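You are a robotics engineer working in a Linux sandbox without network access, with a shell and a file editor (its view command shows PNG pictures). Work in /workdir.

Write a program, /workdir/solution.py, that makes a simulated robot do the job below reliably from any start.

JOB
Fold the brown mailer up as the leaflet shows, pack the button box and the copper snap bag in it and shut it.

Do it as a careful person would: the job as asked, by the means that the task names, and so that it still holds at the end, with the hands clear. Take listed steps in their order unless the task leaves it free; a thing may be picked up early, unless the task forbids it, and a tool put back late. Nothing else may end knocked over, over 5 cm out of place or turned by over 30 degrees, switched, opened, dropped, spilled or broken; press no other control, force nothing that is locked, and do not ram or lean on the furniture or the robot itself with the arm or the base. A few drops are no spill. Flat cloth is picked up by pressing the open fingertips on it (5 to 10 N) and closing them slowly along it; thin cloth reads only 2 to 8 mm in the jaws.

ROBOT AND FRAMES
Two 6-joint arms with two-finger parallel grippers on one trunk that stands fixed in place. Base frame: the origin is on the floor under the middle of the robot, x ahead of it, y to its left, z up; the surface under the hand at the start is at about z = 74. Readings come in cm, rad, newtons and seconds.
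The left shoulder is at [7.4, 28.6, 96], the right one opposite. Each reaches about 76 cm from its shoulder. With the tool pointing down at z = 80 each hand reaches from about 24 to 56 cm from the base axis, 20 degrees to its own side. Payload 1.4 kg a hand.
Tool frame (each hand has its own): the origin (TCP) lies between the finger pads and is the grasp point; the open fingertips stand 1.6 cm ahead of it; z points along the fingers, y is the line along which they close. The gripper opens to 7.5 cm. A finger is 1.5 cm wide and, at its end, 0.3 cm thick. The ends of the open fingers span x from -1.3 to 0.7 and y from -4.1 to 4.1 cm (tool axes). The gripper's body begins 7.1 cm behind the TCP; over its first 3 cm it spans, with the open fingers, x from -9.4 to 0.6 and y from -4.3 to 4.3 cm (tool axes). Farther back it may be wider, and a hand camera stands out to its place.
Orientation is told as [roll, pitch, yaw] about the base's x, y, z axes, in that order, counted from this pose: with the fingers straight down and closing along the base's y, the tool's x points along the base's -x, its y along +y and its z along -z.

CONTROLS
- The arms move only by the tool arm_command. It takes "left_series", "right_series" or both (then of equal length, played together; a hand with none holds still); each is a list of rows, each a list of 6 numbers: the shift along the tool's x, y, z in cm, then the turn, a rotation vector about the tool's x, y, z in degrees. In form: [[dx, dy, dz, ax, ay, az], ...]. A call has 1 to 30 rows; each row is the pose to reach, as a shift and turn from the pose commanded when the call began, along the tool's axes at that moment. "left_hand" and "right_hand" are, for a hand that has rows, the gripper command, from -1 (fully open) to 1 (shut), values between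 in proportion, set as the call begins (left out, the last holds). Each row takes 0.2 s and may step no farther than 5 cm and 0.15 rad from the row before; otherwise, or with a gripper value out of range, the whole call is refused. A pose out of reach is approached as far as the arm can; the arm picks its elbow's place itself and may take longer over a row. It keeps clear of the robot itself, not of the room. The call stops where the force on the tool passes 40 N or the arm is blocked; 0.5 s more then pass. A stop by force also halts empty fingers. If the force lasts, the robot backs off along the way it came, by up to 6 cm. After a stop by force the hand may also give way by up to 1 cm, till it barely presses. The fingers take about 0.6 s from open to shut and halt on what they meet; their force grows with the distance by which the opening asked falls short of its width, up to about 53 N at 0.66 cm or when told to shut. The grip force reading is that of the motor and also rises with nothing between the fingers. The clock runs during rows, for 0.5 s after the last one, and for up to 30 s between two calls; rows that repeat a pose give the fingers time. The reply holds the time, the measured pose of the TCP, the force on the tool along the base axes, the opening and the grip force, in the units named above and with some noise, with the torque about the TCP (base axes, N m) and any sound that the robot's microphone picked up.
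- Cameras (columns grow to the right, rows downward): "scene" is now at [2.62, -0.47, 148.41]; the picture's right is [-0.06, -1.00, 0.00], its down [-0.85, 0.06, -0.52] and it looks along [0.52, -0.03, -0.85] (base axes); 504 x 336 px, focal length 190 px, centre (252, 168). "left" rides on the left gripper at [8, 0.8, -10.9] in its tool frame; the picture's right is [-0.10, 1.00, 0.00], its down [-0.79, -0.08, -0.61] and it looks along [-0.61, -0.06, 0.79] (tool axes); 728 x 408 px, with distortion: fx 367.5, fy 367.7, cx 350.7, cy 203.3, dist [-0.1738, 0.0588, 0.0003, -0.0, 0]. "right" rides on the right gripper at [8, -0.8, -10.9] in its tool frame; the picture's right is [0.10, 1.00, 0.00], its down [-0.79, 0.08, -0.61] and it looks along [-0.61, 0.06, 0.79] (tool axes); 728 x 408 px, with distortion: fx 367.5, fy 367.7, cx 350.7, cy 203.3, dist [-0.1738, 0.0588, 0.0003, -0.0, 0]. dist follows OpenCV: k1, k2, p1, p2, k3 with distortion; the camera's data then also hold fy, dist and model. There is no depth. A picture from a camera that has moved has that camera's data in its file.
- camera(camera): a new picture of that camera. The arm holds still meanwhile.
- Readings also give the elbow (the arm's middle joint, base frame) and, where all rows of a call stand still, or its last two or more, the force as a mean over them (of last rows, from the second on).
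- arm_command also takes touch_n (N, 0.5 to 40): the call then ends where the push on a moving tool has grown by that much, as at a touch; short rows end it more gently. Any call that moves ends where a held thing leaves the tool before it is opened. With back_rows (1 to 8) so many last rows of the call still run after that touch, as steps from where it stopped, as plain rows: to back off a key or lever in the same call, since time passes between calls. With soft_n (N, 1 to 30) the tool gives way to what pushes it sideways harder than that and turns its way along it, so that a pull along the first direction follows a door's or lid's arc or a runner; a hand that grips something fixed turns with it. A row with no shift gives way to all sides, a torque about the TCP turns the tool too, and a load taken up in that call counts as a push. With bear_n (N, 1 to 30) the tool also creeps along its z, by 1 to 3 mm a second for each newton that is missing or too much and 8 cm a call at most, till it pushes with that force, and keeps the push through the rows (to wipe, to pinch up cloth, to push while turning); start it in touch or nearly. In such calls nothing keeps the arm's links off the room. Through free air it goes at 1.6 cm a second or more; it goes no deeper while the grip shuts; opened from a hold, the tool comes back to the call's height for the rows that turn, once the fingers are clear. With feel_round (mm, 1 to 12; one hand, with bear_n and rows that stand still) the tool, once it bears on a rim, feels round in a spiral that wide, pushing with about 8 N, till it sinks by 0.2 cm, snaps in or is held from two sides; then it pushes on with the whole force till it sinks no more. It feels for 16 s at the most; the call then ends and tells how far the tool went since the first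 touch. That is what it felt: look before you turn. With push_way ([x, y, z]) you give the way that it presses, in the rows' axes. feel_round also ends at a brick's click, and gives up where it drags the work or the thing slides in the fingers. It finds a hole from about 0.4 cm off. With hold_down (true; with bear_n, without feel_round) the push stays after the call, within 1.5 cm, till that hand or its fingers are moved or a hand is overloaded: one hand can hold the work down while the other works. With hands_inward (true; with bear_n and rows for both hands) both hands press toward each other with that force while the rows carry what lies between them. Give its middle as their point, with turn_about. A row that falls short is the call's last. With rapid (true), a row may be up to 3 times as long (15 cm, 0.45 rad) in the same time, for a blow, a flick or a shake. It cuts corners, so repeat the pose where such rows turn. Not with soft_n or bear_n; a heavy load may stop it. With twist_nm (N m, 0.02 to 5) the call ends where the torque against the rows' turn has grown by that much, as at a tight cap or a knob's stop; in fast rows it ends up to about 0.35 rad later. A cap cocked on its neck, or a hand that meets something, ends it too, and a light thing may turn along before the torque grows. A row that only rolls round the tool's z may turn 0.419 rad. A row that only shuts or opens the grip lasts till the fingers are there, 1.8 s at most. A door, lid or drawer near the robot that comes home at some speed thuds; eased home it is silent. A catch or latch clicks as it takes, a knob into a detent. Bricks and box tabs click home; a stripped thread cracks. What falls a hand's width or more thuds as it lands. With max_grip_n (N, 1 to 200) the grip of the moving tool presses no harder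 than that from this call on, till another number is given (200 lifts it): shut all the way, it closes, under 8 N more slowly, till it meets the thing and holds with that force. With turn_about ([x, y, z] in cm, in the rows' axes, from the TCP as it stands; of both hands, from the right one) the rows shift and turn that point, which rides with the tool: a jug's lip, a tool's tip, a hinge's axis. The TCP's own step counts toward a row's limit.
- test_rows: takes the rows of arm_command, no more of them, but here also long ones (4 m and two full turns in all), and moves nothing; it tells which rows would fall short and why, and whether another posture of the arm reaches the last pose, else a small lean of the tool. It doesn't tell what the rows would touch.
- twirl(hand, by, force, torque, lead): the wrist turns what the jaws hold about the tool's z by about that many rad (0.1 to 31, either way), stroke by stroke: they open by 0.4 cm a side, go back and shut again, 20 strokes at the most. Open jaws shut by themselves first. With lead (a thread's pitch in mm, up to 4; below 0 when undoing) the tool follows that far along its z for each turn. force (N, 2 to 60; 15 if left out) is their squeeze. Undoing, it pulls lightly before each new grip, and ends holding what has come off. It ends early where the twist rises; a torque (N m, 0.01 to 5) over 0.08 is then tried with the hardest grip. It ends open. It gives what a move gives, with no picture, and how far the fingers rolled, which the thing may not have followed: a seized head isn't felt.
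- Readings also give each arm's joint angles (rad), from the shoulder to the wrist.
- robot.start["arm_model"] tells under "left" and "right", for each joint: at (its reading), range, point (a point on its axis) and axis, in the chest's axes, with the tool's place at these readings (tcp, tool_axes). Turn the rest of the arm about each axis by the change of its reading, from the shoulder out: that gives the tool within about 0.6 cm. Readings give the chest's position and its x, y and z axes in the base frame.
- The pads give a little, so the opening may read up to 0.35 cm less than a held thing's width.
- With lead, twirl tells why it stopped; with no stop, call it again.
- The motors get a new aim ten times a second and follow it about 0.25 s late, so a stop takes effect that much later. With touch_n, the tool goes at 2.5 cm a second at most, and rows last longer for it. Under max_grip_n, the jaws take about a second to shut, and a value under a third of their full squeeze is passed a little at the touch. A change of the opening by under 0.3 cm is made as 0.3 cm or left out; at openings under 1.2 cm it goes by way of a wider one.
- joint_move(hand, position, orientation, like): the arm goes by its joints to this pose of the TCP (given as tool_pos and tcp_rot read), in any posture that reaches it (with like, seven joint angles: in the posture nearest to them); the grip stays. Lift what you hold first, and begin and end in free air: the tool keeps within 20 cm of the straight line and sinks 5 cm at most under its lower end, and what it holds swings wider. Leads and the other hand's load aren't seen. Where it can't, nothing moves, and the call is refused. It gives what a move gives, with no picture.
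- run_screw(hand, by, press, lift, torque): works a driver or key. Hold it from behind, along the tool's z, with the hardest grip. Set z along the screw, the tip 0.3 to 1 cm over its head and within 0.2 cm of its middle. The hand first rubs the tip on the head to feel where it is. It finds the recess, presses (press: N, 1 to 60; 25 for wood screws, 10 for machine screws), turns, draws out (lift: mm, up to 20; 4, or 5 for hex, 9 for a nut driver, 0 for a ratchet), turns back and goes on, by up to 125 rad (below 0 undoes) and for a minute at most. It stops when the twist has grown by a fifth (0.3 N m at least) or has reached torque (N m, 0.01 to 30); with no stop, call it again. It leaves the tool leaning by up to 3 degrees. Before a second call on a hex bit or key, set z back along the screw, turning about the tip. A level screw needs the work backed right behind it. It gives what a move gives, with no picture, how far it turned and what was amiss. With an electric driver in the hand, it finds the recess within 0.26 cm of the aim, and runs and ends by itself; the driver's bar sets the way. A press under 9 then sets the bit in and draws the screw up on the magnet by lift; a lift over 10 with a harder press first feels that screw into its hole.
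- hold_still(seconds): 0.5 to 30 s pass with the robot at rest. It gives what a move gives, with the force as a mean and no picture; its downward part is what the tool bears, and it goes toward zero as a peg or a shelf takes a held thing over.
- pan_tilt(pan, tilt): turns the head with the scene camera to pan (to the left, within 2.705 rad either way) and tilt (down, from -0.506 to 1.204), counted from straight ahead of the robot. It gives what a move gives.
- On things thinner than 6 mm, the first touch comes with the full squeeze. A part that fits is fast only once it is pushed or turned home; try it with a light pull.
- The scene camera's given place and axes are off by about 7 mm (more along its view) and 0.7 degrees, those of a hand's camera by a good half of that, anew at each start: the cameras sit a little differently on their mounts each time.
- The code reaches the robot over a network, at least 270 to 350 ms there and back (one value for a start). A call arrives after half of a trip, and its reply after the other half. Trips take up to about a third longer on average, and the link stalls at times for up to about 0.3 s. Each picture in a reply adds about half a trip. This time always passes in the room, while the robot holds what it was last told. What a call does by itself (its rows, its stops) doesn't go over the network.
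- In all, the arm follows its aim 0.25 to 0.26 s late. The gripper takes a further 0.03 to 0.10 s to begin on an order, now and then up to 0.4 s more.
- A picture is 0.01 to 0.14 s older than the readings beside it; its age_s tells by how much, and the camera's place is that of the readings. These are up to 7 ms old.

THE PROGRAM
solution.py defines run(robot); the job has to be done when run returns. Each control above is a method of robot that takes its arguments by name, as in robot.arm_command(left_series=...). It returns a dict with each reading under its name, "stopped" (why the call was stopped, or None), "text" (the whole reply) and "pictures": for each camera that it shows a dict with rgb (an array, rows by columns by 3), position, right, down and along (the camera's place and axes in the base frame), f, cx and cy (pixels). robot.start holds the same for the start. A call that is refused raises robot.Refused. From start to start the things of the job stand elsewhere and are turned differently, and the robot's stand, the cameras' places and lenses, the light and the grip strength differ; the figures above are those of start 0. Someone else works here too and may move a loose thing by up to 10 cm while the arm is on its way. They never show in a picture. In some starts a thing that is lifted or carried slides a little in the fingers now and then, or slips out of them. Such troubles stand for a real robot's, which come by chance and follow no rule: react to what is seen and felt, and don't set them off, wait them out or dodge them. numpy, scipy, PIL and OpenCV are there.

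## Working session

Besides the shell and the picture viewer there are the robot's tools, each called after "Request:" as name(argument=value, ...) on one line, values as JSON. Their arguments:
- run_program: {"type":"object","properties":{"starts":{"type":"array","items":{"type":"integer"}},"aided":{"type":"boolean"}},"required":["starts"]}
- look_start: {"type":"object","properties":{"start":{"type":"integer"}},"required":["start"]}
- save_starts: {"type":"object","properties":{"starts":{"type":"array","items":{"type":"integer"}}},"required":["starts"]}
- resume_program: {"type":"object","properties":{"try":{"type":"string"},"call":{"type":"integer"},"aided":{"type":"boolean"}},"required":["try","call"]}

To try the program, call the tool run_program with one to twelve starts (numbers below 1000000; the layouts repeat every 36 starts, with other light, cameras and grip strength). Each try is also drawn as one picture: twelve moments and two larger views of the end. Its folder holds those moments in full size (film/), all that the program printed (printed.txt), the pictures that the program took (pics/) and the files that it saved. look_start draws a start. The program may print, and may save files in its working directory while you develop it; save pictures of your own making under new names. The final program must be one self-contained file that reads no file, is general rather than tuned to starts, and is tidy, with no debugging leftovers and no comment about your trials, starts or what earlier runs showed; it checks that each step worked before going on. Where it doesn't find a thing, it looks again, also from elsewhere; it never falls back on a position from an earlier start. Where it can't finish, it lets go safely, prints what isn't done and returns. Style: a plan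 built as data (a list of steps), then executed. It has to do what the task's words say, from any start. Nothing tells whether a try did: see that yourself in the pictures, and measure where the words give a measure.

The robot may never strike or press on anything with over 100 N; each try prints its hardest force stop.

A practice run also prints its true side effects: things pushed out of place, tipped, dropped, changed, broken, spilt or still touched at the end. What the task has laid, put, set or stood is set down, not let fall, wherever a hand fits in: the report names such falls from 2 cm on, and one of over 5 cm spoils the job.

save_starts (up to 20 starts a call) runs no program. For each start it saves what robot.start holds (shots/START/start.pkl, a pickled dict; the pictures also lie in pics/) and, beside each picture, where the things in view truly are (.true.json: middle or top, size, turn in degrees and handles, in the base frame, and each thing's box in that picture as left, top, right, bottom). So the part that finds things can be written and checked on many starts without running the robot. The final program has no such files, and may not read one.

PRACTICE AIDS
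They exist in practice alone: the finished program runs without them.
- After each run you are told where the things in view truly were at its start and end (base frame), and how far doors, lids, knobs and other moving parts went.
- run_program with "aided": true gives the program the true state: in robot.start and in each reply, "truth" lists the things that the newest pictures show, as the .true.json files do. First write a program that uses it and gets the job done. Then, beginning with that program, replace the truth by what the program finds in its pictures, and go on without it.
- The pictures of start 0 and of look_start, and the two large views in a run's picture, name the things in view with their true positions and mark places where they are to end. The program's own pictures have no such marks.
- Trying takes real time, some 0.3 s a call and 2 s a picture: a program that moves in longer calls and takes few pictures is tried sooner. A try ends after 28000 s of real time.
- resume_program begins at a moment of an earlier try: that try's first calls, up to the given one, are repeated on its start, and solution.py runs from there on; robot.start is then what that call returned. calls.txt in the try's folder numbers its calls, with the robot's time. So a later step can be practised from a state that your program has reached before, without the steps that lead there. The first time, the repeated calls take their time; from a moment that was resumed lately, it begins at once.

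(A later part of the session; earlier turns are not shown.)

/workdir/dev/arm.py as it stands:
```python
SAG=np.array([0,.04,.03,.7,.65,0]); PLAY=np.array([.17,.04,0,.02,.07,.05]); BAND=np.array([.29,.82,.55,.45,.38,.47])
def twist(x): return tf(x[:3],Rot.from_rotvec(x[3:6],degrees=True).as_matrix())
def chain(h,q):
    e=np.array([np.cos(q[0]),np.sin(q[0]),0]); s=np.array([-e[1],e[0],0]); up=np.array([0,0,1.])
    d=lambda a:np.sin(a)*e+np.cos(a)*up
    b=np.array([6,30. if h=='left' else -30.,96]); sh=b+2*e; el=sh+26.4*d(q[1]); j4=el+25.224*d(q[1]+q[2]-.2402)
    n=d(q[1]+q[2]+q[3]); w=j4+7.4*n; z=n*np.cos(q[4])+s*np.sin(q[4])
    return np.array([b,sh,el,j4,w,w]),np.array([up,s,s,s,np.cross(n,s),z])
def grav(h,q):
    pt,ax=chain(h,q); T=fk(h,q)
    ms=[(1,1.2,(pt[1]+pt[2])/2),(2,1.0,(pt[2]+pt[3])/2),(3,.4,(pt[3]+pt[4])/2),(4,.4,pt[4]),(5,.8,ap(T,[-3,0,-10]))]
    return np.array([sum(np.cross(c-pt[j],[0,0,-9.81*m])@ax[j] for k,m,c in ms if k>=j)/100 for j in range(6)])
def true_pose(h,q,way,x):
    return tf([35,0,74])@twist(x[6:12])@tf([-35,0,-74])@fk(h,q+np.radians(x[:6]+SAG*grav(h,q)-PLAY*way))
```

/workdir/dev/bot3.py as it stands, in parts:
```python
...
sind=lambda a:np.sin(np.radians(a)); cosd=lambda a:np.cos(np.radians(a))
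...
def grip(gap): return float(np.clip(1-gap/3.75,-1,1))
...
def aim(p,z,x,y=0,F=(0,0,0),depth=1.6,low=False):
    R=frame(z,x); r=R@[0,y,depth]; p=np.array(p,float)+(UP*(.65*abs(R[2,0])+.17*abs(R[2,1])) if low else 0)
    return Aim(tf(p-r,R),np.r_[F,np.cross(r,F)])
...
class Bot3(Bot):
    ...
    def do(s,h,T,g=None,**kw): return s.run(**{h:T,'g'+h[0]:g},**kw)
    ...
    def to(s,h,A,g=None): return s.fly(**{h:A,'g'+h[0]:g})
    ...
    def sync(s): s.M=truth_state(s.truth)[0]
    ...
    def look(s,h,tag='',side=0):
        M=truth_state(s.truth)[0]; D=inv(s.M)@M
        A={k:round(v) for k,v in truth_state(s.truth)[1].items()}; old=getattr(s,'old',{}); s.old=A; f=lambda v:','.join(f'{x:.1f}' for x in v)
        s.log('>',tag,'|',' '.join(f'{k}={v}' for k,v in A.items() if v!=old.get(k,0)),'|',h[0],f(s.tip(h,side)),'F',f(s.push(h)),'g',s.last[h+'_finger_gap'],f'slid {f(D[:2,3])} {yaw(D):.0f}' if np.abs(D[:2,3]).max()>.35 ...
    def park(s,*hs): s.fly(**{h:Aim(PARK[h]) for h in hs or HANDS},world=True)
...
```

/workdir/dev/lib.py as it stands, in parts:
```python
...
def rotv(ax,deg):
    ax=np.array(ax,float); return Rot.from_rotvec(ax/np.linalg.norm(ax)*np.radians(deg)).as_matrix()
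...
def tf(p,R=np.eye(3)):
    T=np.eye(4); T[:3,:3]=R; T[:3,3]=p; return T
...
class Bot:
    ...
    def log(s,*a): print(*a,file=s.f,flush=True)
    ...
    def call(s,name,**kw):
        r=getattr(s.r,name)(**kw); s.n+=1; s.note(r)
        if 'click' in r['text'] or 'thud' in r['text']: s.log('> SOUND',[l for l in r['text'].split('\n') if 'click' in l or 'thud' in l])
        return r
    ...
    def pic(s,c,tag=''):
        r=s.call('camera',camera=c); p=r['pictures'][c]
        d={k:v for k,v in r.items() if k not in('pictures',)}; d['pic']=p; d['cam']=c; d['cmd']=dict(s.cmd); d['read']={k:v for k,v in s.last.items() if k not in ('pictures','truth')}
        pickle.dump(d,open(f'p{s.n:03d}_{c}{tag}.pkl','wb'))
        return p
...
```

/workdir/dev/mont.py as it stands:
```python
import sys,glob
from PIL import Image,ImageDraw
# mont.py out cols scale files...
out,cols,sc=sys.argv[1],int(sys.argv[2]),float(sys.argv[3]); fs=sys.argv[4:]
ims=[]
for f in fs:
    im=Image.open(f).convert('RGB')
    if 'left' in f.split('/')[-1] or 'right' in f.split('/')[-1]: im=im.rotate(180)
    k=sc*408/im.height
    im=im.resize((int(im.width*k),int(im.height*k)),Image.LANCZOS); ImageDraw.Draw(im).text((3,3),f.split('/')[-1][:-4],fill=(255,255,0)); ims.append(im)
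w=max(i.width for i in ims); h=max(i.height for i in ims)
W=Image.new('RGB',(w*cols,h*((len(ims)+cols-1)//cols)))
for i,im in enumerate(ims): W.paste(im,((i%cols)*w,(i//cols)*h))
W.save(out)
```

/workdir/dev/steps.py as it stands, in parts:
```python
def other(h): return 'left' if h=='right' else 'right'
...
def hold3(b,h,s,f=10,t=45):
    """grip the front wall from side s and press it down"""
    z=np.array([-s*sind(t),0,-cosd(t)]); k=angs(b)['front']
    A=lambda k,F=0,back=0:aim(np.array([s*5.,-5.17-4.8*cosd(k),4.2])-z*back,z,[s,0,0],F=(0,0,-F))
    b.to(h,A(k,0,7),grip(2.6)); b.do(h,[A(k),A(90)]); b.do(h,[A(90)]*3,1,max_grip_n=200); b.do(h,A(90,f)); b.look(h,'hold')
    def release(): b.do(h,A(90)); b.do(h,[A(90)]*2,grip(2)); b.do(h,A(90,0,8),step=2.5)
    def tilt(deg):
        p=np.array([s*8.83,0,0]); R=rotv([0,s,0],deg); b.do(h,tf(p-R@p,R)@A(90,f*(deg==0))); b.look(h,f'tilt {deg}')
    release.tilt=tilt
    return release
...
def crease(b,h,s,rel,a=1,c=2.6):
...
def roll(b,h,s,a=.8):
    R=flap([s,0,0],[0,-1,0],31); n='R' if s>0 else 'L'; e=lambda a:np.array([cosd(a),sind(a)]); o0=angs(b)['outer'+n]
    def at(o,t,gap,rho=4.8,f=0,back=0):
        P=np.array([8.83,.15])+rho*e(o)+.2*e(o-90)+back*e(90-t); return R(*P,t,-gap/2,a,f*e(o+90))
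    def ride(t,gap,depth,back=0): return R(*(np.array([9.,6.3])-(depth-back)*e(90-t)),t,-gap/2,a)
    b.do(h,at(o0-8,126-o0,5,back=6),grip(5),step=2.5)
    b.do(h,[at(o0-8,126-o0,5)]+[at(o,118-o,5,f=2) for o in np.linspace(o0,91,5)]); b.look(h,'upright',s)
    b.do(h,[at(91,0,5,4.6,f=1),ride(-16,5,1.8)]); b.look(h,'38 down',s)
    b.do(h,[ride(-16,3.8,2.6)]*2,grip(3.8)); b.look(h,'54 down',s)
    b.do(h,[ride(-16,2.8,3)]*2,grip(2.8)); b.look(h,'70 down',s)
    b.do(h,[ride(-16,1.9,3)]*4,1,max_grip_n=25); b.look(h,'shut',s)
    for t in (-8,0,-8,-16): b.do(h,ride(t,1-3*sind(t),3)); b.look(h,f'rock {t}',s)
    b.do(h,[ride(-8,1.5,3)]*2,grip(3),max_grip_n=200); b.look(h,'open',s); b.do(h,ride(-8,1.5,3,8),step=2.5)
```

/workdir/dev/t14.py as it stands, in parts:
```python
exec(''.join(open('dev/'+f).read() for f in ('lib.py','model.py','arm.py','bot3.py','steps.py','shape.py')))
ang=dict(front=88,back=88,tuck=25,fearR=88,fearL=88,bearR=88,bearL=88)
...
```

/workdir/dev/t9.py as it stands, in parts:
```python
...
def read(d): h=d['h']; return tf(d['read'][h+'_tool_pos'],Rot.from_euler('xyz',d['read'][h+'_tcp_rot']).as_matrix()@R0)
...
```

```bash
cd /workdir/dev; grep -n 'end |' -B1 ../runs/065_start31/log.txt | head -2 | cut -c1-40; python - <<'E'
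s=open('steps.py').read()
s=s.replace("aim(np.array([s*5.,-5.17-4.8*cosd(k),4.2])-z*back","aim(np.array([s*4.,-5.17-4.8*cosd(k),4.5])-z*back")
s=s.replace("for t in (-8,0,-8,-16): b.do(h,ride(t,1-3*sind(t),3)); b.look(h,f'rock {t}',s)","for t in (0,-20): b.do(h,ride(t,1-3*sind(t),3)); b.look(h,f'rock {t}',s)")
s+='''def holdlid(b,h,s,t=70,f=5):
    z=np.array([-s*sind(t),0,-cosd(t)]); H=np.array([0,5.2,6.25])
    def A(k=0,F=0,back=0):
        R=rotv([1,0,0],k); return tf(H-R@H,R)@aim(np.array([s*6.3,5.25,10.])-z*back,z,[s,0,0],F=(0,0,-F))
    b.to(h,A(back=10),grip(3)); b.do(h,A(),step=2); b.do(h,[A()]*3,1,max_grip_n=200); b.do(h,A(0,f)); b.look(h,'lid held')
    return A
def side(s,t,p):
    z=np.array([-s*sind(t),0,-cosd(t)]); x=np.array([0,-1.,0]); return z*cosd(p)-x*sind(p),x*cosd(p)+z*sind(p)
def tuck(b,h,s,top=185):
    def at(k,M=0,rad=4.2,u=3.,up=0):
        d=np.array([0,-sind(k),cosd(k)]); n=np.array([0,-cosd(k),-sind(k)])
        return aim([s*u,5.25,16.2+up]+rad*d-(.45+.3*abs(cosd(k)))*n,*side(s,62,np.interp(k,[0,130],[8,44])),F=M/rad*n)
    b.to(h,at(-10,u=12,up=6),1); b.do(h,[at(-10,up=4),at(-10)],step=2)
    for k0,k1 in ((10,90),(105,150),(160,top)):
        b.do(h,[at(k,10) for k in np.linspace(k0,k1,int((k1-k0)/15)+2)]); b.look(h,f'tuck {k1}')
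    b.call('hold_still',seconds=5); b.look(h,'held')
    b.do(h,[at(k) for k in np.linspace(170,80,7)]+[at(80,u=12,up=3)],step=2.5); b.look(h,'off')
def wing(b,h,s,top=185):
    def at(k,M=0,rad=4.1,w=12.3):
        d=np.array([s*cosd(k),-sind(k),0]); n=np.array([-s*sind(k),-cosd(k),0])
        return aim([s*7.73,5.25,w]+rad*d-(.3+.6*abs(cosd(k)))*n,*side(s,72,np.interp(k,[0,150],[8,42])),F=M/rad*n)
    b.to(h,at(-20,rad=8,w=15),1); b.do(h,[at(-20,rad=7),at(-20)],step=2)
    for k0,k1 in ((0,90),(105,150),(160,top)):
        b.do(h,[at(k,7) for k in np.linspace(k0,k1,int((k1-k0)/15)+2)]); b.look(h,f'wing {k1}')
    b.call('hold_still',seconds=5); b.look(h,'held')
    b.do(h,[at(k) for k in np.linspace(170,80,7)]+[at(40,rad=8)],step=2.5); b.look(h,'off')
'''
open('steps.py','w').write(s)
E
cat > e14.py <<'E'
def run(robot):
    b=Bot3(robot,31); b.sync()
    for s,h in ((-1,'left'),):
        rel=hold3(b,other(h),-s); crease(b,h,s,rel)
        roll(b,h,s); rel(); b.park(); b.pic('scene'); b.sync(); b.look(h,'end')
    b.log('> call',b.n)
    A=holdlid(b,'left',-1); tuck(b,'right',1); wing(b,'right',1); b.park('right'); b.pic('scene')
E
sh mk.sh lib.py model.py arm.py shape.py bot3.py steps.py e14.py; grep -n camera ../runs/065_start31/calls.txt | tail -2
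```

```text
52-#33 t409.2 fly r pos[ 27.04 -38.09  9
53:> end | outerL=0 | r 38.1,-16.9,21.4 
122:122 342.0 s camera
150:150 409.6 s camera
```

```bash
cd /workdir/dev; ls; wc -l *.py; cat steps.py; cat e14.py
```

```text
arm.py
bot2.py
bot3.py
cal.pkl
cam.py
e1.py
e10.py
e11.py
e12.py
e13.py
e14.py
e15.py
e16.py
e2.py
e3.py
e4.py
e5.py
e6.py
e7.py
e8.py
e9.py
fit.py
lay2.py
lib.py
mk.sh
model.py
mont.py
pnp.pkl
self.pkl
shape.py
show.sh
steps.py
t1.py
t10.py
t11.py
t12.py
t13.py
t14.py
t15.py
t2.py
t3.py
t4.py
t5.py
t6.py
t7.py
t8.py
t9.py
zoom.py
   14 arm.py
   75 bot2.py
  102 bot3.py
   12 cam.py
    8 e1.py
    5 e10.py
   13 e11.py
   26 e12.py
    9 e13.py
    7 e14.py
   14 e15.py
    7 e16.py
   17 e2.py
   20 e3.py
   25 e4.py
   19 e5.py
   18 e6.py
   10 e7.py
   13 e8.py
    7 e9.py
   89 fit.py
   11 lay2.py
  108 lib.py
   33 model.py
   14 mont.py
   31 shape.py
  134 steps.py
   17 t1.py
   12 t10.py
   10 t11.py
   14 t12.py
   14 t13.py
   12 t14.py
   20 t15.py
   12 t2.py
   41 t3.py
   16 t4.py
   17 t5.py
   38 t6.py
   16 t7.py
   14 t8.py
   16 t9.py
    9 zoom.py
 1119 total
def other(h): return 'left' if h=='right' else 'right'
def lift(b,h,d,x,hinge,edge,k0,top,a=0,squeeze=15,press=15,dwell=5,inset=2):
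    R=flap(d,x); s=np.sign(np.cross(-UP,x)@-np.array(d,float)); L=edge-hinge; r=float(np.clip(hinge+L*cosd(k0)-6.85,hinge-inset,hinge-.35)); flat=k0<6; g0=hinge+L*cosd(k0)-r+.65
    def chord(k): e=np.array([hinge+L*cosd(k)-r,L*sind(k)]); return np.hypot(*e),np.degrees(np.arctan2(e[1],e[0]))
    t0=2.3 if flat else 0
    def both(gap):
        A=R(r,.3,t0,gap/2,a,(0,-press)); B=R(r+gap,0,t0,-gap/2,a,(0,-3*flat)); return Aim(A.T,A.W+B.W)
    def at(k):
        c,e=chord(k); return R(r,.3,t0-e+chord(k0)[1],(c*cosd(chord(k0)[1])-.35)/2,a,(0,-press))
    b.to(h,R(r,3+L*sind(k0),t0,g0/2,a),grip(g0)); b.do(h,[R(r,.3,t0,g0/2,a),both(g0)],step=1)
    b.do(h,[both(hinge+L*cosd(k0)-r-.2)]*2,grip(4.8),max_grip_n=squeeze); b.look(h,'pinched',s); b.log('   outer',b.tip(h,-s),b.last[h+'_grasp_force'])
    b.do(h,[at(k) for k in np.linspace(k0,top,int((top-k0)/8)+2)[1:]]+[at(top)]*dwell,rstep=.148); b.look(h,'top',s)
    t=t0-chord(top)[1]+chord(k0)[1]
    b.do(h,[R(r,.3,t,3.75,a)],-1,max_grip_n=200); b.do(h,[R(r,3,t,3.75,a),R(r,7,-5,3.75,a)],step=2.5); b.look(h,'free',s); b.sync()
def angs(b): return truth_state(b.truth)[1]
def drag(b,h,d,x,hinge,edge,ang,M1,a=0):
    R=flap(d,x); e=max(ang,32); k=edge-hinge-2; r,w=hinge+k*cosd(ang),.15+k*sind(ang)
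    at=lambda back:R(r+back*cosd(e),w+back*sind(e),90-e,0,a)
    b.to(h,R(r+4,w+7,90-e,0,a),grip(2.4)); b.do(h,[at(4),at(0)]); b.do(h,[at(0)]*3,1,max_grip_n=200); b.look(h,'gripped')
    M0=b.M; G=at(0); c0,c1=ap(M0,G.T[:3,3]),ap(M1,G.T[:3,3]); dy=wrap(yaw(M1)-yaw(M0)); P=[]
    for k in np.linspace(0,1,9):
        Rm=rotv(UP,yaw(M0)+dy*k); P.append(tf(c0*(1-k)+c1*k-Rm@G.T[:3,3]+.3*UP,Rm)@G)
    b.do(h,P+[M1@G],world=True); b.M=M1; b.look(h,'moved')
    b.do(h,[at(0)]*2,grip(2.4)); b.do(h,[at(4),R(r+4,w+7,90-e,0,a)],step=2.5); b.look(h,'let go'); b.sync()
def hold(b,h,R,r,t,a=0,f=14,w=.3):
    b.to(h,R(r+3,w+6,t,0,a),1); b.do(h,[R(r,w+1,t,0,a),R(r,w+.14,t,0,a),R(r,w+.14,t,0,a,(0,-f))],step=1.2); b.look(h,'hold')
def arcw(R,hinge,rad,ks,t=55,a=0): return [R(hinge+rad*cosd(k),.15+rad*sind(k),t,0,a) for k in ks]
def swing(R,hinge,rad,ks,M,t=55,a=0,off=.25):
    rad=np.broadcast_to(rad,len(ks))
    return [R(hinge+r*cosd(k)+off*sind(k),.15+r*sind(k)-off*cosd(k),t,0,a,(-M/r*sind(k),M/r*cosd(k))) for r,k in zip(rad,ks)]
def flap(d,x,p=0):
    d=np.array(d,float); x=np.array(x,float); s=np.sign(np.cross(-UP,x)@-d)
    def R(r,w,t,y=0,a=0,F=(0,0)):
        z=-d*sind(t)-UP*cosd(t)
        return aim(d*r+UP*w+x*a,z*cosd(p)-x*sind(p),x*cosd(p)+z*sind(p),s*y,d*F[0]+UP*F[1]+x*(F[2] if len(F)>2 else 0))
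    return R
def turn(b,h,M1):
    """carry the box by its front wall"""
    for _ in range(3):
        b.sync(); M0=b.M; dy=wrap(yaw(M1)-yaw(M0))
        if abs(dy)<4 and np.linalg.norm((M1-M0)[:3,3])<1.5: return
        k=angs(b)['front']; best=None
        for sx in (1,-1):
            for a in (-4,4):
                G=aim([a,-5.17-3.5*cosd(k),3.6],-UP,[sx,0,0]); P=[]
                for f in np.linspace(0,1,19):
                    A=tf(M0[:3,3]*(1-f)+M1[:3,3]*f+.2*UP,rotv(UP,yaw(M0)+dy*f))@G; m=ik(h,A.T)[1].min()
                    if m<6: break
                    P.append(A)
                if best is None or len(P)>len(best[1]): best=G,P
        G,P=best; up=lambda A,z:tf(UP*z)@A; b.log('> turn',len(P))
        b.to(h,up(G,6),grip(3)); b.do(h,G); b.do(h,[G]*3,1,max_grip_n=200)
        b.do(h,P+[up(P[-1],-.2)],world=True); b.do(h,[up(P[-1],-.2)]*2,grip(3),world=True); b.do(h,up(P[-1],7),world=True,step=2.5)
        b.pic('scene')
def hold2(b,h,s,f=12):
    """press the base from side s"""
    t=33; z=np.array([-s*sind(t),0,-cosd(t)]); A=lambda w,F=0,back=0:aim(np.array([s*2,-.7,.3+w])-z*back,z,[s,0,0],F=(0,0,-F),low=True)
    b.to(h,A(3,0,9),1); b.do(h,[A(1),A(0),A(0,f)]); b.look(h,'hold')
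    return [A(0),A(1),A(3,0,9)]
def ear(b,h,s,e,top=147):
    """e=-1 front, 1 back"""
    R=flap([s,0,0],[0,-1,0],22); v0=5.17+2.4*cosd(angs(b)['front' if e<0 else 'back']-6)
    def at(k,rad=3.7,M=0,w=2.4):
        off=.65*abs(cosd(k))+.3
        return R(8.47+rad*cosd(k)+off*sind(k),w,50,0,-e*(v0-rad*sind(k)+off*cosd(k)),(-M/rad*sind(k),0,e*M/rad*cosd(k)))
    b.to(h,at(-18,6.5,w=7),1); b.do(h,[at(-18,6),at(-18)],step=2)
    b.do(h,[at(k,M=4) for k in np.linspace(0,top,10)]); b.look(h,'ear top')
    b.call('hold_still',seconds=5)
    b.do(h,[at(k) for k in np.linspace(top,75,5)]+[R(15,5,50,0,-e*2)],step=2); b.look(h,'ear off')
def hold3(b,h,s,f=10,t=45):
    """grip the front wall from side s and press it down"""
    z=np.array([-s*sind(t),0,-cosd(t)]); k=angs(b)['front']
    A=lambda k,F=0,back=0:aim(np.array([s*4.,-5.17-4.8*cosd(k),4.5])-z*back,z,[s,0,0],F=(0,0,-F))
    b.to(h,A(k,0,7),grip(2.6)); b.do(h,[A(k),A(90)]); b.do(h,[A(90)]*3,1,max_grip_n=200); b.do(h,A(90,f)); b.look(h,'hold')
    def release(): b.do(h,A(90)); b.do(h,[A(90)]*2,grip(2)); b.do(h,A(90,0,8),step=2.5)
    def tilt(deg):
        p=np.array([s*8.83,0,0]); R=rotv([0,s,0],deg); b.do(h,tf(p-R@p,R)@A(90,f*(deg==0))); b.look(h,f'tilt {deg}')
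    release.tilt=tilt
    return release
def straighten(b,h,s,t=62):
    z=np.array([-s*sind(t),0,-cosd(t)]); k=angs(b)['back']; w=10.5
    A=lambda v,back=0:aim(np.array([s*6.3,v,w])-z*back,z,[s,0,0])
    v=5.17+(w+1.5)/np.tan(np.radians(k))-1
    b.to(h,A(v,9),-1); b.do(h,[A(v),A(.6)],step=2); b.look(h,'back up')
    b.do(h,[A(5),A(5,9)],step=2); b.look(h,'off')
def crease(b,h,s,rel,a=1,c=2.6):
    R=flap([s,0,0],[0,-1,0],22); e=lambda a:np.array([cosd(a),sind(a)])
    def at(o,f,t=55,M=8,c=c):
        P=np.array([8.83,.15])+6.1*e(o)+.67*e(o+f*.8)+c*e(o+f)+.45*e(o+f-90)
        d=P-[8.83,.15] if o<90 else c*e(o+f); F=M*np.array([-d[1],d[0]])/(d@d)
        return R(*P,t,0,a,F)
    b.to(h,R(25,7,55,0,a),1); rel.tilt(5); b.do(h,[R(23.5,.8,55,0,a),R(20.3,.8,55,0,a)],step=1.2); rel.tilt(0)
    b.do(h,[at(o,15,c=np.interp(o,[24,72],[4.5,c])) for o in range(0,86,12)]+[at(91,f) for f in (15,35,55,75,92)]); b.look(h,'level')
    b.call('hold_still',seconds=3); b.look(h,'held')
    b.do(h,[at(90,80,M=0),at(75,70,M=0),at(60,60,M=0),at(45,40,M=0)],step=2.5); b.look(h,'free')
def roll(b,h,s,a=.8):
    R=flap([s,0,0],[0,-1,0],31); n='R' if s>0 else 'L'; e=lambda a:np.array([cosd(a),sind(a)]); o0=angs(b)['outer'+n]
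    def at(o,t,gap,rho=4.8,f=0,back=0):
        P=np.array([8.83,.15])+rho*e(o)+.2*e(o-90)+back*e(90-t); return R(*P,t,-gap/2,a,f*e(o+90))
    def ride(t,gap,depth,back=0): return R(*(np.array([9.,6.3])-(depth-back)*e(90-t)),t,-gap/2,a)
    b.do(h,at(o0-8,126-o0,5,back=6),grip(5),step=2.5)
    b.do(h,[at(o0-8,126-o0,5)]+[at(o,118-o,5,f=2) for o in np.linspace(o0,91,5)]); b.look(h,'upright',s)
    b.do(h,[at(91,0,5,4.6,f=1),ride(-16,5,1.8)]); b.look(h,'38 down',s)
    b.do(h,[ride(-16,3.8,2.6)]*2,grip(3.8)); b.look(h,'54 down',s)
    b.do(h,[ride(-16,2.8,3)]*2,grip(2.8)); b.look(h,'70 down',s)
    b.do(h,[ride(-16,1.9,3)]*4,1,max_grip_n=25); b.look(h,'shut',s)
    for t in (0,-20): b.do(h,ride(t,1-3*sind(t),3)); b.look(h,f'rock {t}',s)
    b.do(h,[ride(-8,1.5,3)]*2,grip(3),max_grip_n=200); b.look(h,'open',s); b.do(h,ride(-8,1.5,3,8),step=2.5)
def holdlid(b,h,s,t=70,f=5):
    z=np.array([-s*sind(t),0,-cosd(t)]); H=np.array([0,5.2,6.25])
    def A(k=0,F=0,back=0):
        R=rotv([1,0,0],k); return tf(H-R@H,R)@aim(np.array([s*6.3,5.25,10.])-z*back,z,[s,0,0],F=(0,0,-F))
    b.to(h,A(back=10),grip(3)); b.do(h,A(),step=2); b.do(h,[A()]*3,1,max_grip_n=200); b.do(h,A(0,f)); b.look(h,'lid held')
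    return A
def side(s,t,p):
    z=np.array([-s*sind(t),0,-cosd(t)]); x=np.array([0,-1.,0]); return z*cosd(p)-x*sind(p),x*cosd(p)+z*sind(p)
def tuck(b,h,s,top=185):
    def at(k,M=0,rad=4.2,u=3.,up=0):
        d=np.array([0,-sind(k),cosd(k)]); n=np.array([0,-cosd(k),-sind(k)])
        return aim([s*u,5.25,16.2+up]+rad*d-(.45+.3*abs(cosd(k)))*n,*side(s,62,np.interp(k,[0,130],[8,44])),F=M/rad*n)
    b.to(h,at(-10,u=12,up=6),1); b.do(h,[at(-10,up=4),at(-10)],step=2)
    for k0,k1 in ((10,90),(105,150),(160,top)):
        b.do(h,[at(k,10) for k in np.linspace(k0,k1,int((k1-k0)/15)+2)]); b.look(h,f'tuck {k1}')
    b.call('hold_still',seconds=5); b.look(h,'held')
    b.do(h,[at(k) for k in np.linspace(170,80,7)]+[at(80,u=12,up=3)],step=2.5); b.look(h,'off')
def wing(b,h,s,top=185):
    def at(k,M=0,rad=4.1,w=12.3):
        d=np.array([s*cosd(k),-sind(k),0]); n=np.array([-s*sind(k),-cosd(k),0])
        return aim([s*7.73,5.25,w]+rad*d-(.3+.6*abs(cosd(k)))*n,*side(s,72,np.interp(k,[0,150],[8,42])),F=M/rad*n)
    b.to(h,at(-20,rad=8,w=15),1); b.do(h,[at(-20,rad=7),at(-20)],step=2)
    for k0,k1 in ((0,90),(105,150),(160,top)):
        b.do(h,[at(k,7) for k in np.linspace(k0,k1,int((k1-k0)/15)+2)]); b.look(h,f'wing {k1}')
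    b.call('hold_still',seconds=5); b.look(h,'held')
    b.do(h,[at(k) for k in np.linspace(170,80,7)]+[at(40,rad=8)],step=2.5); b.look(h,'off')
def run(robot):
    b=Bot3(robot,31); b.sync()
    for s,h in ((-1,'left'),):
        rel=hold3(b,other(h),-s); crease(b,h,s,rel)
        roll(b,h,s); rel(); b.park(); b.pic('scene'); b.sync(); b.look(h,'end')
    b.log('> call',b.n)
    A=holdlid(b,'left',-1); tuck(b,'right',1); wing(b,'right',1); b.park('right'); b.pic('scene')
```

```bash
cd /workdir/dev; cat lib.py bot3.py; cat show.sh mk.sh
```

```text
import os, pickle, time
import numpy as np, cv2
from scipy.spatial.transform import Rotation as Rot, Slerp
np.set_printoptions(precision=2, suppress=True, linewidth=200)
R0=np.diag([-1.,1,-1])
HANDS=('left','right')
def rpy(r,p,y): return Rot.from_euler('xyz',[r,p,y],degrees=True).as_matrix()@R0
def torpy(R): return Rot.from_matrix(R@R0).as_euler('xyz',degrees=True)
def rotv(ax,deg):
    ax=np.array(ax,float); return Rot.from_rotvec(ax/np.linalg.norm(ax)*np.radians(deg)).as_matrix()
def unit(v): v=np.array(v,float); return v/np.linalg.norm(v)
def tf(p,R=np.eye(3)):
    T=np.eye(4); T[:3,:3]=R; T[:3,3]=p; return T
def inv(T): return tf(-T[:3,:3].T@T[:3,3],T[:3,:3].T)
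def ap(T,P): return np.asarray(P,float)@T[:3,:3].T+T[:3,3]
def frame(z,x):
    z=unit(z); x=np.array(x,float); x=unit(x-z*(x@z)); return np.column_stack([x,np.cross(z,x),z])
LIM=np.array([[-2.583,2.583],[-1.536,2.059],[.25,3.054],[-1.536,1.536],[-1.536,1.536],[-2.059,2.059]])
def ik(h,T):
    """joints (yaw,shoulder,elbow,pitch,side,roll), margin in degrees, points"""
    R=T[:3,:3]; base=np.array([6,30. if h=='left' else -30.,96])
    w=T[:3,3]-4.4*R[:,0]-16.63*R[:,2]; d=w-base
    q1=np.arctan2(d[1],d[0]); e=np.array([np.cos(q1),np.sin(q1),0]); s=np.array([-e[1],e[0],0]); z=R[:,2]
    q5=np.arcsin(np.clip(z@s,-1,1)); n=unit(z-s*(z@s)); a=np.arctan2(n@e,n[2])%(2*np.pi)
    j4=w-7.4*n; r=(j4-base)@e-2; hh=j4[2]-96; L=np.hypot(r,hh)
    c=(L*L-26.4**2-25.224**2)/(2*26.4*25.224)
    b=np.arccos(np.clip(c,-1,1)); q2=np.arctan2(r,hh)-np.arctan2(25.224*np.sin(b),26.4+25.224*np.cos(b))
    q3=b+.2402; q4=a-q2-q3
    x0=np.cross(s,n)
    q6=np.arctan2(np.cross(x0,R[:,0])@z,x0@R[:,0])
    q=np.array([q1,q2,q3,q4,q5,q6])
    m=np.degrees(np.minimum(q-LIM[:,0],LIM[:,1]-q)); 
    if c>1: m[2]=-(L-51.6)*5-1
    sh=base+2*e; el=sh+26.4*(np.sin(q2)*e+np.cos(q2)*np.array([0,0,1.]))
    return q,m,np.array([sh,el,j4,w])
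class Bot:
    def __init__(s,robot):
        s.r=robot; s.last=robot.start; s.keys=set(robot.start); s.n=0; s.f=open('log.txt','a'); s.rec=[]
        s.cmd={h:s.meas(h) for h in HANDS}; s.truth={}; s.note(robot.start)
    def log(s,*a): print(*a,file=s.f,flush=True)
    def note(s,r):
        if 'left_tool_pos' in r: s.last=r
        for t in r.get('truth') or []:
            if isinstance(t,dict) and 'name' in t: s.truth[t['name']]=t
    def call(s,name,**kw):
        r=getattr(s.r,name)(**kw); s.n+=1; s.note(r)
        if 'click' in r['text'] or 'thud' in r['text']: s.log('> SOUND',[l for l in r['text'].split('\n') if 'click' in l or 'thud' in l])
        return r
    def meas(s,h): return tf(s.last[h+'_tool_pos'],Rot.from_euler('xyz',s.last[h+'_tcp_rot']).as_matrix()@R0)
    def force(s,h): return np.array(s.last[h+'_wrist_force'])
    def pic(s,c,tag=''):
        r=s.call('camera',camera=c); p=r['pictures'][c]
        d={k:v for k,v in r.items() if k not in('pictures',)}; d['pic']=p; d['cam']=c; d['cmd']=dict(s.cmd); d['read']={k:v for k,v in s.last.items() if k not in ('pictures','truth')}
        pickle.dump(d,open(f'p{s.n:03d}_{c}{tag}.pkl','wb'))
        return p
    def path(s,T0,Ts,step,rstep):
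        out=[]
        for T in Ts:
            d=T[:3,3]-T0[:3,3]; rv=Rot.from_matrix(T0[:3,:3].T@T[:3,:3]).as_rotvec()
            n=max(1,int(np.ceil(max(np.linalg.norm(d)/step,np.linalg.norm(rv)/rstep)-1e-6)))
            out+=[tf(T0[:3,3]+d*k/n,T0[:3,:3]@Rot.from_rotvec(rv*k/n).as_matrix()) for k in range(1,n+1)]
            T0=T
        return out
    def move(s,left=None,right=None,gl=None,gr=None,step=3.,rstep=.12,tag='',**kw):
        P={h:s.path(s.cmd[h],[v] if np.ndim(v)==2 else v,step,rstep) for h,v in (('left',left),('right',right)) if v is not None}
        G={'left':gl,'right':gr}
        for h in HANDS:
            if G[h] is not None and h not in P: P[h]=[s.cmd[h]]
        n=max(map(len,P.values())); C0=dict(s.cmd)
        for h in P: P[h]+=[P[h][-1]]*(n-len(P[h]))
        for i in range(0,n,30):
            a=dict(kw)
            for h in P:
                Ti=inv(s.cmd[h]); rows=[]
                for T in P[h][i:i+30]:
                    D=Ti@T; rows.append([float(v) for v in (*D[:3,3],*Rot.from_matrix(D[:3,:3]).as_rotvec(degrees=True))])
                a[h+'_series']=rows
                if G[h] is not None: a[h+'_hand']=G[h]
            r=s.call('arm_command',**a); bad=r['stopped'] is not None
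            extra=[f'{k}: {v}' for k,v in r.items() if k not in ('stopped','text','t','pictures','chest position','chest axes','head pan, tilt') and k not in('truth',) and 'allow a turn' not in k and 'mean' not in k and not k.startswith(('left_','right_'))]
            for h in P:
                s.cmd[h]=P[h][min(i+29,n-1)]; M=s.meas(h)
                with open('rec.pk','ab') as f: pickle.dump((tag,h,s.cmd[h],M,r[h+'_wrist_force'],r[h+'_wrist_torque'],r['stopped']),f)
                s.log(f"#{s.n} t{r['t']} {tag} {h[0]} pos{M[:3,3]} err{M[:3,3]-s.cmd[h][:3,3]} rerr{Rot.from_matrix(M[:3,:3]@s.cmd[h][:3,:3].T).as_rotvec(degrees=True)} F{s.force(h)} gap{r[h+'_finger_gap']}",(r['stopped'] or '')[:400],*[e[:150] for e in extra if not e.startswith('stop')])
                if "row's line" in (r['stopped'] or ''):
                    k=i+int(r['stopped'].split('row ')[1].split()[0])-1; A=P[h][k-1] if k else C0[h]; B=P[h][k]; d=B[:3,3]-A[:3,3]
                    s.cmd[h]=B.copy()
                    if d@d>1e-8: s.cmd[h][:3,3]=A[:3,3]+d*((M[:3,3]-A[:3,3])@d)/(d@d)
                elif bad or 'bear_n' in kw or 'soft_n' in kw: s.cmd[h]=M
            if any('reach' in e for e in extra) or (bad and 'held thing' not in r['stopped'] and 'touch_n' not in kw): raise RuntimeError('stopped')
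            if bad: return False
        return True
    def go(s,h,T,g=None,**kw): return s.move(**{h:T,'g'+h[0]:g},**kw)
    def jm(s,h,T):
        r=s.call('joint_move',hand=h,position=[float(v) for v in T[:3,3]],orientation=[float(v) for v in np.radians(torpy(T[:3,:3]))]); s.cmd[h]=T
        M=s.meas(h); s.log(f"#{s.n} jm {h} err{M[:3,3]-T[:3,3]} rerr{Rot.from_matrix(M[:3,:3]@T[:3,:3].T).as_rotvec(degrees=True)}",r['stopped'])
    def angles(s):
        return ' '.join(f"{''.join(w[0] for w in k.split()[2:])}={t['now']:.0f}" for k,t in sorted(s.truth.items()) if 'now' in t and 'mailer' in k and abs(t['now'])>=.5)
def fk(h,q):
    e=np.array([np.cos(q[0]),np.sin(q[0]),0]); s=np.array([-e[1],e[0],0]); up=np.array([0,0,1.])
    d=lambda a:np.sin(a)*e+np.cos(a)*up
    sh=np.array([6,30. if h=='left' else -30.,96])+2*e; el=sh+26.4*d(q[1]); j4=el+25.224*d(q[1]+q[2]-.2402)
    n=d(q[1]+q[2]+q[3]); w=j4+7.4*n; z=n*np.cos(q[4])+s*np.sin(q[4]); x0=np.cross(s,n); x=x0*np.cos(q[5])+np.cross(z,x0)*np.sin(q[5])
    return tf(w+4.4*x+16.63*z,np.column_stack([x,np.cross(z,x),z]))
def jpath(h,A,B,low=None):
    qa,qb=ik(h,A)[0],ik(h,B)[0]; n=max(2,int(np.abs(qb-qa).max()/.07)+1); out=[fk(h,qa+(qb-qa)*k/n) for k in range(1,n)]+[B]
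    return out
PARK={'left':tf([27,38,97],rpy(0,-20,20)),'right':tf([27,-38,97],rpy(0,-20,-20))}
from scipy.spatial import cKDTree
SKIP=['base']+[('finger',k+n) for k in ('outer','top','inner','fear','bear') for n in 'LR']
STIFF=np.array([1.3,1.3,1.3,.19,.19,.18]); UP=np.array([0,0,1.])
sind=lambda a:np.sin(np.radians(a)); cosd=lambda a:np.cos(np.radians(a))
def yaw(M): return np.degrees(np.arctan2(M[1,0],M[0,0]))
def wrap(a): return (a+180)%360-180
def grip(gap): return float(np.clip(1-gap/3.75,-1,1))
class Aim:
    """tool pose T with the wrench W (N, N cm about the TCP) that the tool is to exert there"""
    def __init__(s,T,W=np.zeros(6)): s.T=T; s.W=W
    def __rmatmul__(s,M): return Aim(M@s.T,np.r_[M[:3,:3]@s.W[:3],M[:3,:3]@s.W[3:]])
    __array_ufunc__=None
def aim(p,z,x,y=0,F=(0,0,0),depth=1.6,low=False):
    R=frame(z,x); r=R@[0,y,depth]; p=np.array(p,float)+(UP*(.65*abs(R[2,0])+.17*abs(R[2,1])) if low else 0)
    return Aim(tf(p-r,R),np.r_[F,np.cross(r,F)])
def between(A,B,step,turn):
    d=B.T[:3,3]-A.T[:3,3]; rv=Rot.from_matrix(A.T[:3,:3].T@B.T[:3,:3]).as_rotvec()
    n=max(1,int(np.ceil(max((np.linalg.norm(d)+np.linalg.norm(B.W[:3]-A.W[:3])/4)/step,np.linalg.norm(rv)/turn)-1e-6)))
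    return [Aim(tf(A.T[:3,3]+d*k,A.T[:3,:3]@Rot.from_rotvec(rv*k).as_matrix()),A.W*(1-k)+B.W*k) for k in np.arange(1,n+1)/n]
def jac(h,q):
    pt,ax=chain(h,q); return np.c_[np.cross(ax,fk(h,q)[:3,3]-pt),ax]/100
class Bot3(Bot):
    def __init__(s,robot,n):
        super().__init__(robot); c=pickle.load(open('/workdir/dev/cal.pkl','rb')); s.cal={h:c[str(n),h] for h in HANDS}
        s.way={h:np.zeros(6) for h in HANDS}; s.trim={h:np.zeros(6) for h in HANDS}; s.M=np.eye(4); s.close={}
        if robot.start["t"]>0 and not os.path.exists("/workdir/dev/nojm"):
            for h in HANDS: s.jm(h,s.meas(h))
        s.goal={h:Aim(s.true(h)) for h in HANDS}
    def q(s,h): return ik(h,s.meas(h))[0]
    def load(s,h):
        """joint torques that the tool exerts"""
        d=np.degrees(ik(h,s.cmd[h])[0]-s.q(h)); return STIFF*(d-np.clip(d,-BAND,BAND))
    def push(s,h):
        q=s.q(h); pt,ax=chain(h,q); J=np.cross(ax,ap(s.meas(h),[0,0,1.6])-pt)/100; w=1/(STIFF*BAND)
        return s.M[:3,:3].T@np.linalg.lstsq(J*w[:,None],s.load(h)*w,rcond=None)[0]
    def true(s,h): return true_pose(h,s.q(h)-np.radians(SAG*s.load(h)),s.way[h],s.cal[h])
    def joints(s,h,A):
        T=A.T
        for _ in range(3): q=ik(h,T)[0]; T=T@inv(true_pose(h,q,np.zeros(6),s.cal[h]))@A.T
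        q,m,_=ik(h,T); return q+np.radians((1/STIFF+SAG)*(jac(h,q)@A.W)),m
    def run(s,left=None,right=None,step=1.5,rstep=.1,tag='',world=False,**kw):
        P={}
        for h,v in (('left',left),('right',right)):
            if v is None: continue
            A=s.goal[h]; way=s.way[h]; q0=s.joints(h,A)[0]; P[h]=[]; worst=np.full(6,99.)
            for B in (v if isinstance(v,list) else [v]):
                B=B if world else s.M@B
                for C in between(A,B,step,rstep):
                    q,m=s.joints(h,C); way=np.clip(way+np.degrees(q-q0)/.15,-1,1); q0=q; worst=np.minimum(worst,m)
                    P[h].append(fk(h,q+np.radians((BAND+PLAY)*way)))
                    s.near(h,C.T,tag)
                A=B
            if worst.min()<1: s.log('LIMIT',tag,h,worst)
            s.way[h]=way; s.goal[h]=A
        ok=s.move(**P,step=4.9,rstep=.149,tag=tag,**kw)
        if not ok:
            for h in P: s.goal[h]=Aim(s.true(h))
            if 'held thing' in s.last['stopped']: return s.run(*[v[-1] if isinstance(v,list) else v for v in (left,right)],step,rstep,tag,world,**kw)
        return ok
    def near(s,h,T,tag):
        if 'brown mailer' not in s.truth: return
        c=clear(h,T,s.last[h+'_finger_gap'],s.M,truth_state(s.truth)[1],.6,SKIP)
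        o='left' if h=='right' else 'right'; A=np.vstack(list(shape(h,T,s.last[h+'_finger_gap']).values())); B=np.vstack(list(shape(o,s.goal[o].T,s.last[o+'_finger_gap']).values()))
        d=cKDTree(A).query(B)[0].min()
        if d<2: c['hands']=round(d,1)
        for k,v in c.items():
            if not k.startswith('finger'): s.close[k]=float(min(v,s.close.get(k,9)))
    def do(s,h,T,g=None,**kw): return s.run(**{h:T,'g'+h[0]:g},**kw)
    def fly(s,left=None,right=None,gl=None,gr=None,world=False):
        P={h:[Aim(T) for T in jpath(h,s.goal[h].T,A.T if world else s.M@A.T)] for h,A in (('left',left),('right',right)) if A is not None}
        return s.run(**P,gl=gl,gr=gr,step=4.4,rstep=.135,tag='fly',world=True)
    def to(s,h,A,g=None): return s.fly(**{h:A,'g'+h[0]:g})
    def tip(s,h,side=0): return ap(inv(s.M)@s.true(h),[0,side*s.last[h+'_finger_gap']/2,1.6])
    def sync(s): s.M=truth_state(s.truth)[0]
    def ang(s): return ' '.join(f'{k}={v:.0f}' for k,v in truth_state(s.truth)[1].items() if abs(v)>=1.5)
    def look(s,h,tag='',side=0):
        M=truth_state(s.truth)[0]; D=inv(s.M)@M
        A={k:round(v) for k,v in truth_state(s.truth)[1].items()}; old=getattr(s,'old',{}); s.old=A; f=lambda v:','.join(f'{x:.1f}' for x in v)
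        s.log('>',tag,'|',' '.join(f'{k}={v}' for k,v in A.items() if v!=old.get(k,0)),'|',h[0],f(s.tip(h,side)),'F',f(s.push(h)),'g',s.last[h+'_finger_gap'],f'slid {f(D[:2,3])} {yaw(D):.0f}' if np.abs(D[:2,3]).max()>.35 or abs(yaw(D))>1.5 else '',s.close or ''); s.close={}
    def park(s,*hs): s.fly(**{h:Aim(PARK[h]) for h in hs or HANDS},world=True)
def flap(d,x):
    """aim maker for a flap that points along d"""
    d=np.array(d,float); x=np.array(x,float); s=np.sign(np.cross(-UP,x)@-d)
    return lambda r,w,t,y=0,a=0,F=(0,0):aim(d*r+UP*w+x*a,-d*sind(t)-UP*cosd(t),x,s*y,d*F[0]+UP*F[1])
def pry(b,h,R,hinge,edge,a,t,f,top):
    L=edge-hinge
    b.to(h,R(edge+.9,2.5,t,-3.75,a),-1); b.do(h,[R(edge+.9,.1,t,-3.75,a),R(edge+.9,.1,t,-3.75,a,(0,-2.5))],step=.8); b.look(h,'down',-1)
    b.do(h,[R(edge-.2,.1,t,-3.75,a,(-1,-1.5)),R(edge,.1,t,-3.75,a,(-f,-1.5))],step=.5); b.look(h,f'pushed {t} {f}',-1)
    A=lambda k:R(hinge+L*cosd(k),.1+L*sind(k),t+k,-3.75,a,(-f*cosd(k)-.5*sind(k),.5*cosd(k)-f*sind(k)))
    b.do(h,[A(k) for k in np.linspace(0,top/3,3)[1:]],step=3); b.look(h,'1/3',-1)
    b.do(h,[A(k) for k in np.linspace(top/3,top,5)[1:]],step=3); b.look(h,'top',-1)
    b.do(h,R(edge+1.5,L*sind(top)*.7,t+top,-3.75,a)); b.look(h,'free',-1); b.sync()
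def pinch(b,h,d,x,edge,a=0,squeeze=8,press=22,top=36):
    R=flap(d,x); s=np.sign(np.cross(-UP,x)@-np.array(d,float)); r=edge-6.85
    def both(t,gap):
        A=R(r,.3,t,gap/2,a,(0,-press)); B=R(r+gap,0,t,-gap/2,a,(0,-3)); return Aim(A.T,A.W+B.W)
    b.to(h,R(r,2.5,2.3,3.75,a),-1); b.do(h,[R(r,.3,2.3,3.75,a),both(2.3,7.5)],step=1); b.look(h,'down',s); b.log('   outer',b.tip(h,-s))
    b.do(h,[both(2.3,6.9)]*4,1,max_grip_n=squeeze); b.look(h,'pinched',s); b.log('   outer',b.tip(h,-s),b.last[h+'_grasp_force'])
    for t0,t1 in ((2.3,-8),(-8,-top)):
        gap=b.last[h+'_finger_gap']
        b.do(h,[R(r,.3,t,gap/2,a,(0,-press)) for t in np.linspace(t0,t1,4)[1:]],rstep=.07); b.look(h,f't {t1}',s)
    b.do(h,[R(r,.3,t1,3.75,a)],-1,max_grip_n=200); b.do(h,[R(r,3,t1,3.75,a),R(r,7,-10,3.75,a)],step=2.5); b.look(h,'free',s); b.sync()
#!/bin/sh
cd /workdir; R=$(ls -d runs/* | tail -1); grep -v '^#' $R/log.txt; grep -i 'stop\|reach' $R/log.txt | sed 's/pos\[.*gap[0-9.]*//' | cut -c1-260 | head -5; cat $R/printed.txt | tail -3
python dev/mont.py v/a.png 2 1 $(ls $R/pics/*.png | tail -${1:-2}) 2>/dev/null
#!/bin/sh
cd /workdir/dev; cat "$@" > ../solution.py
```

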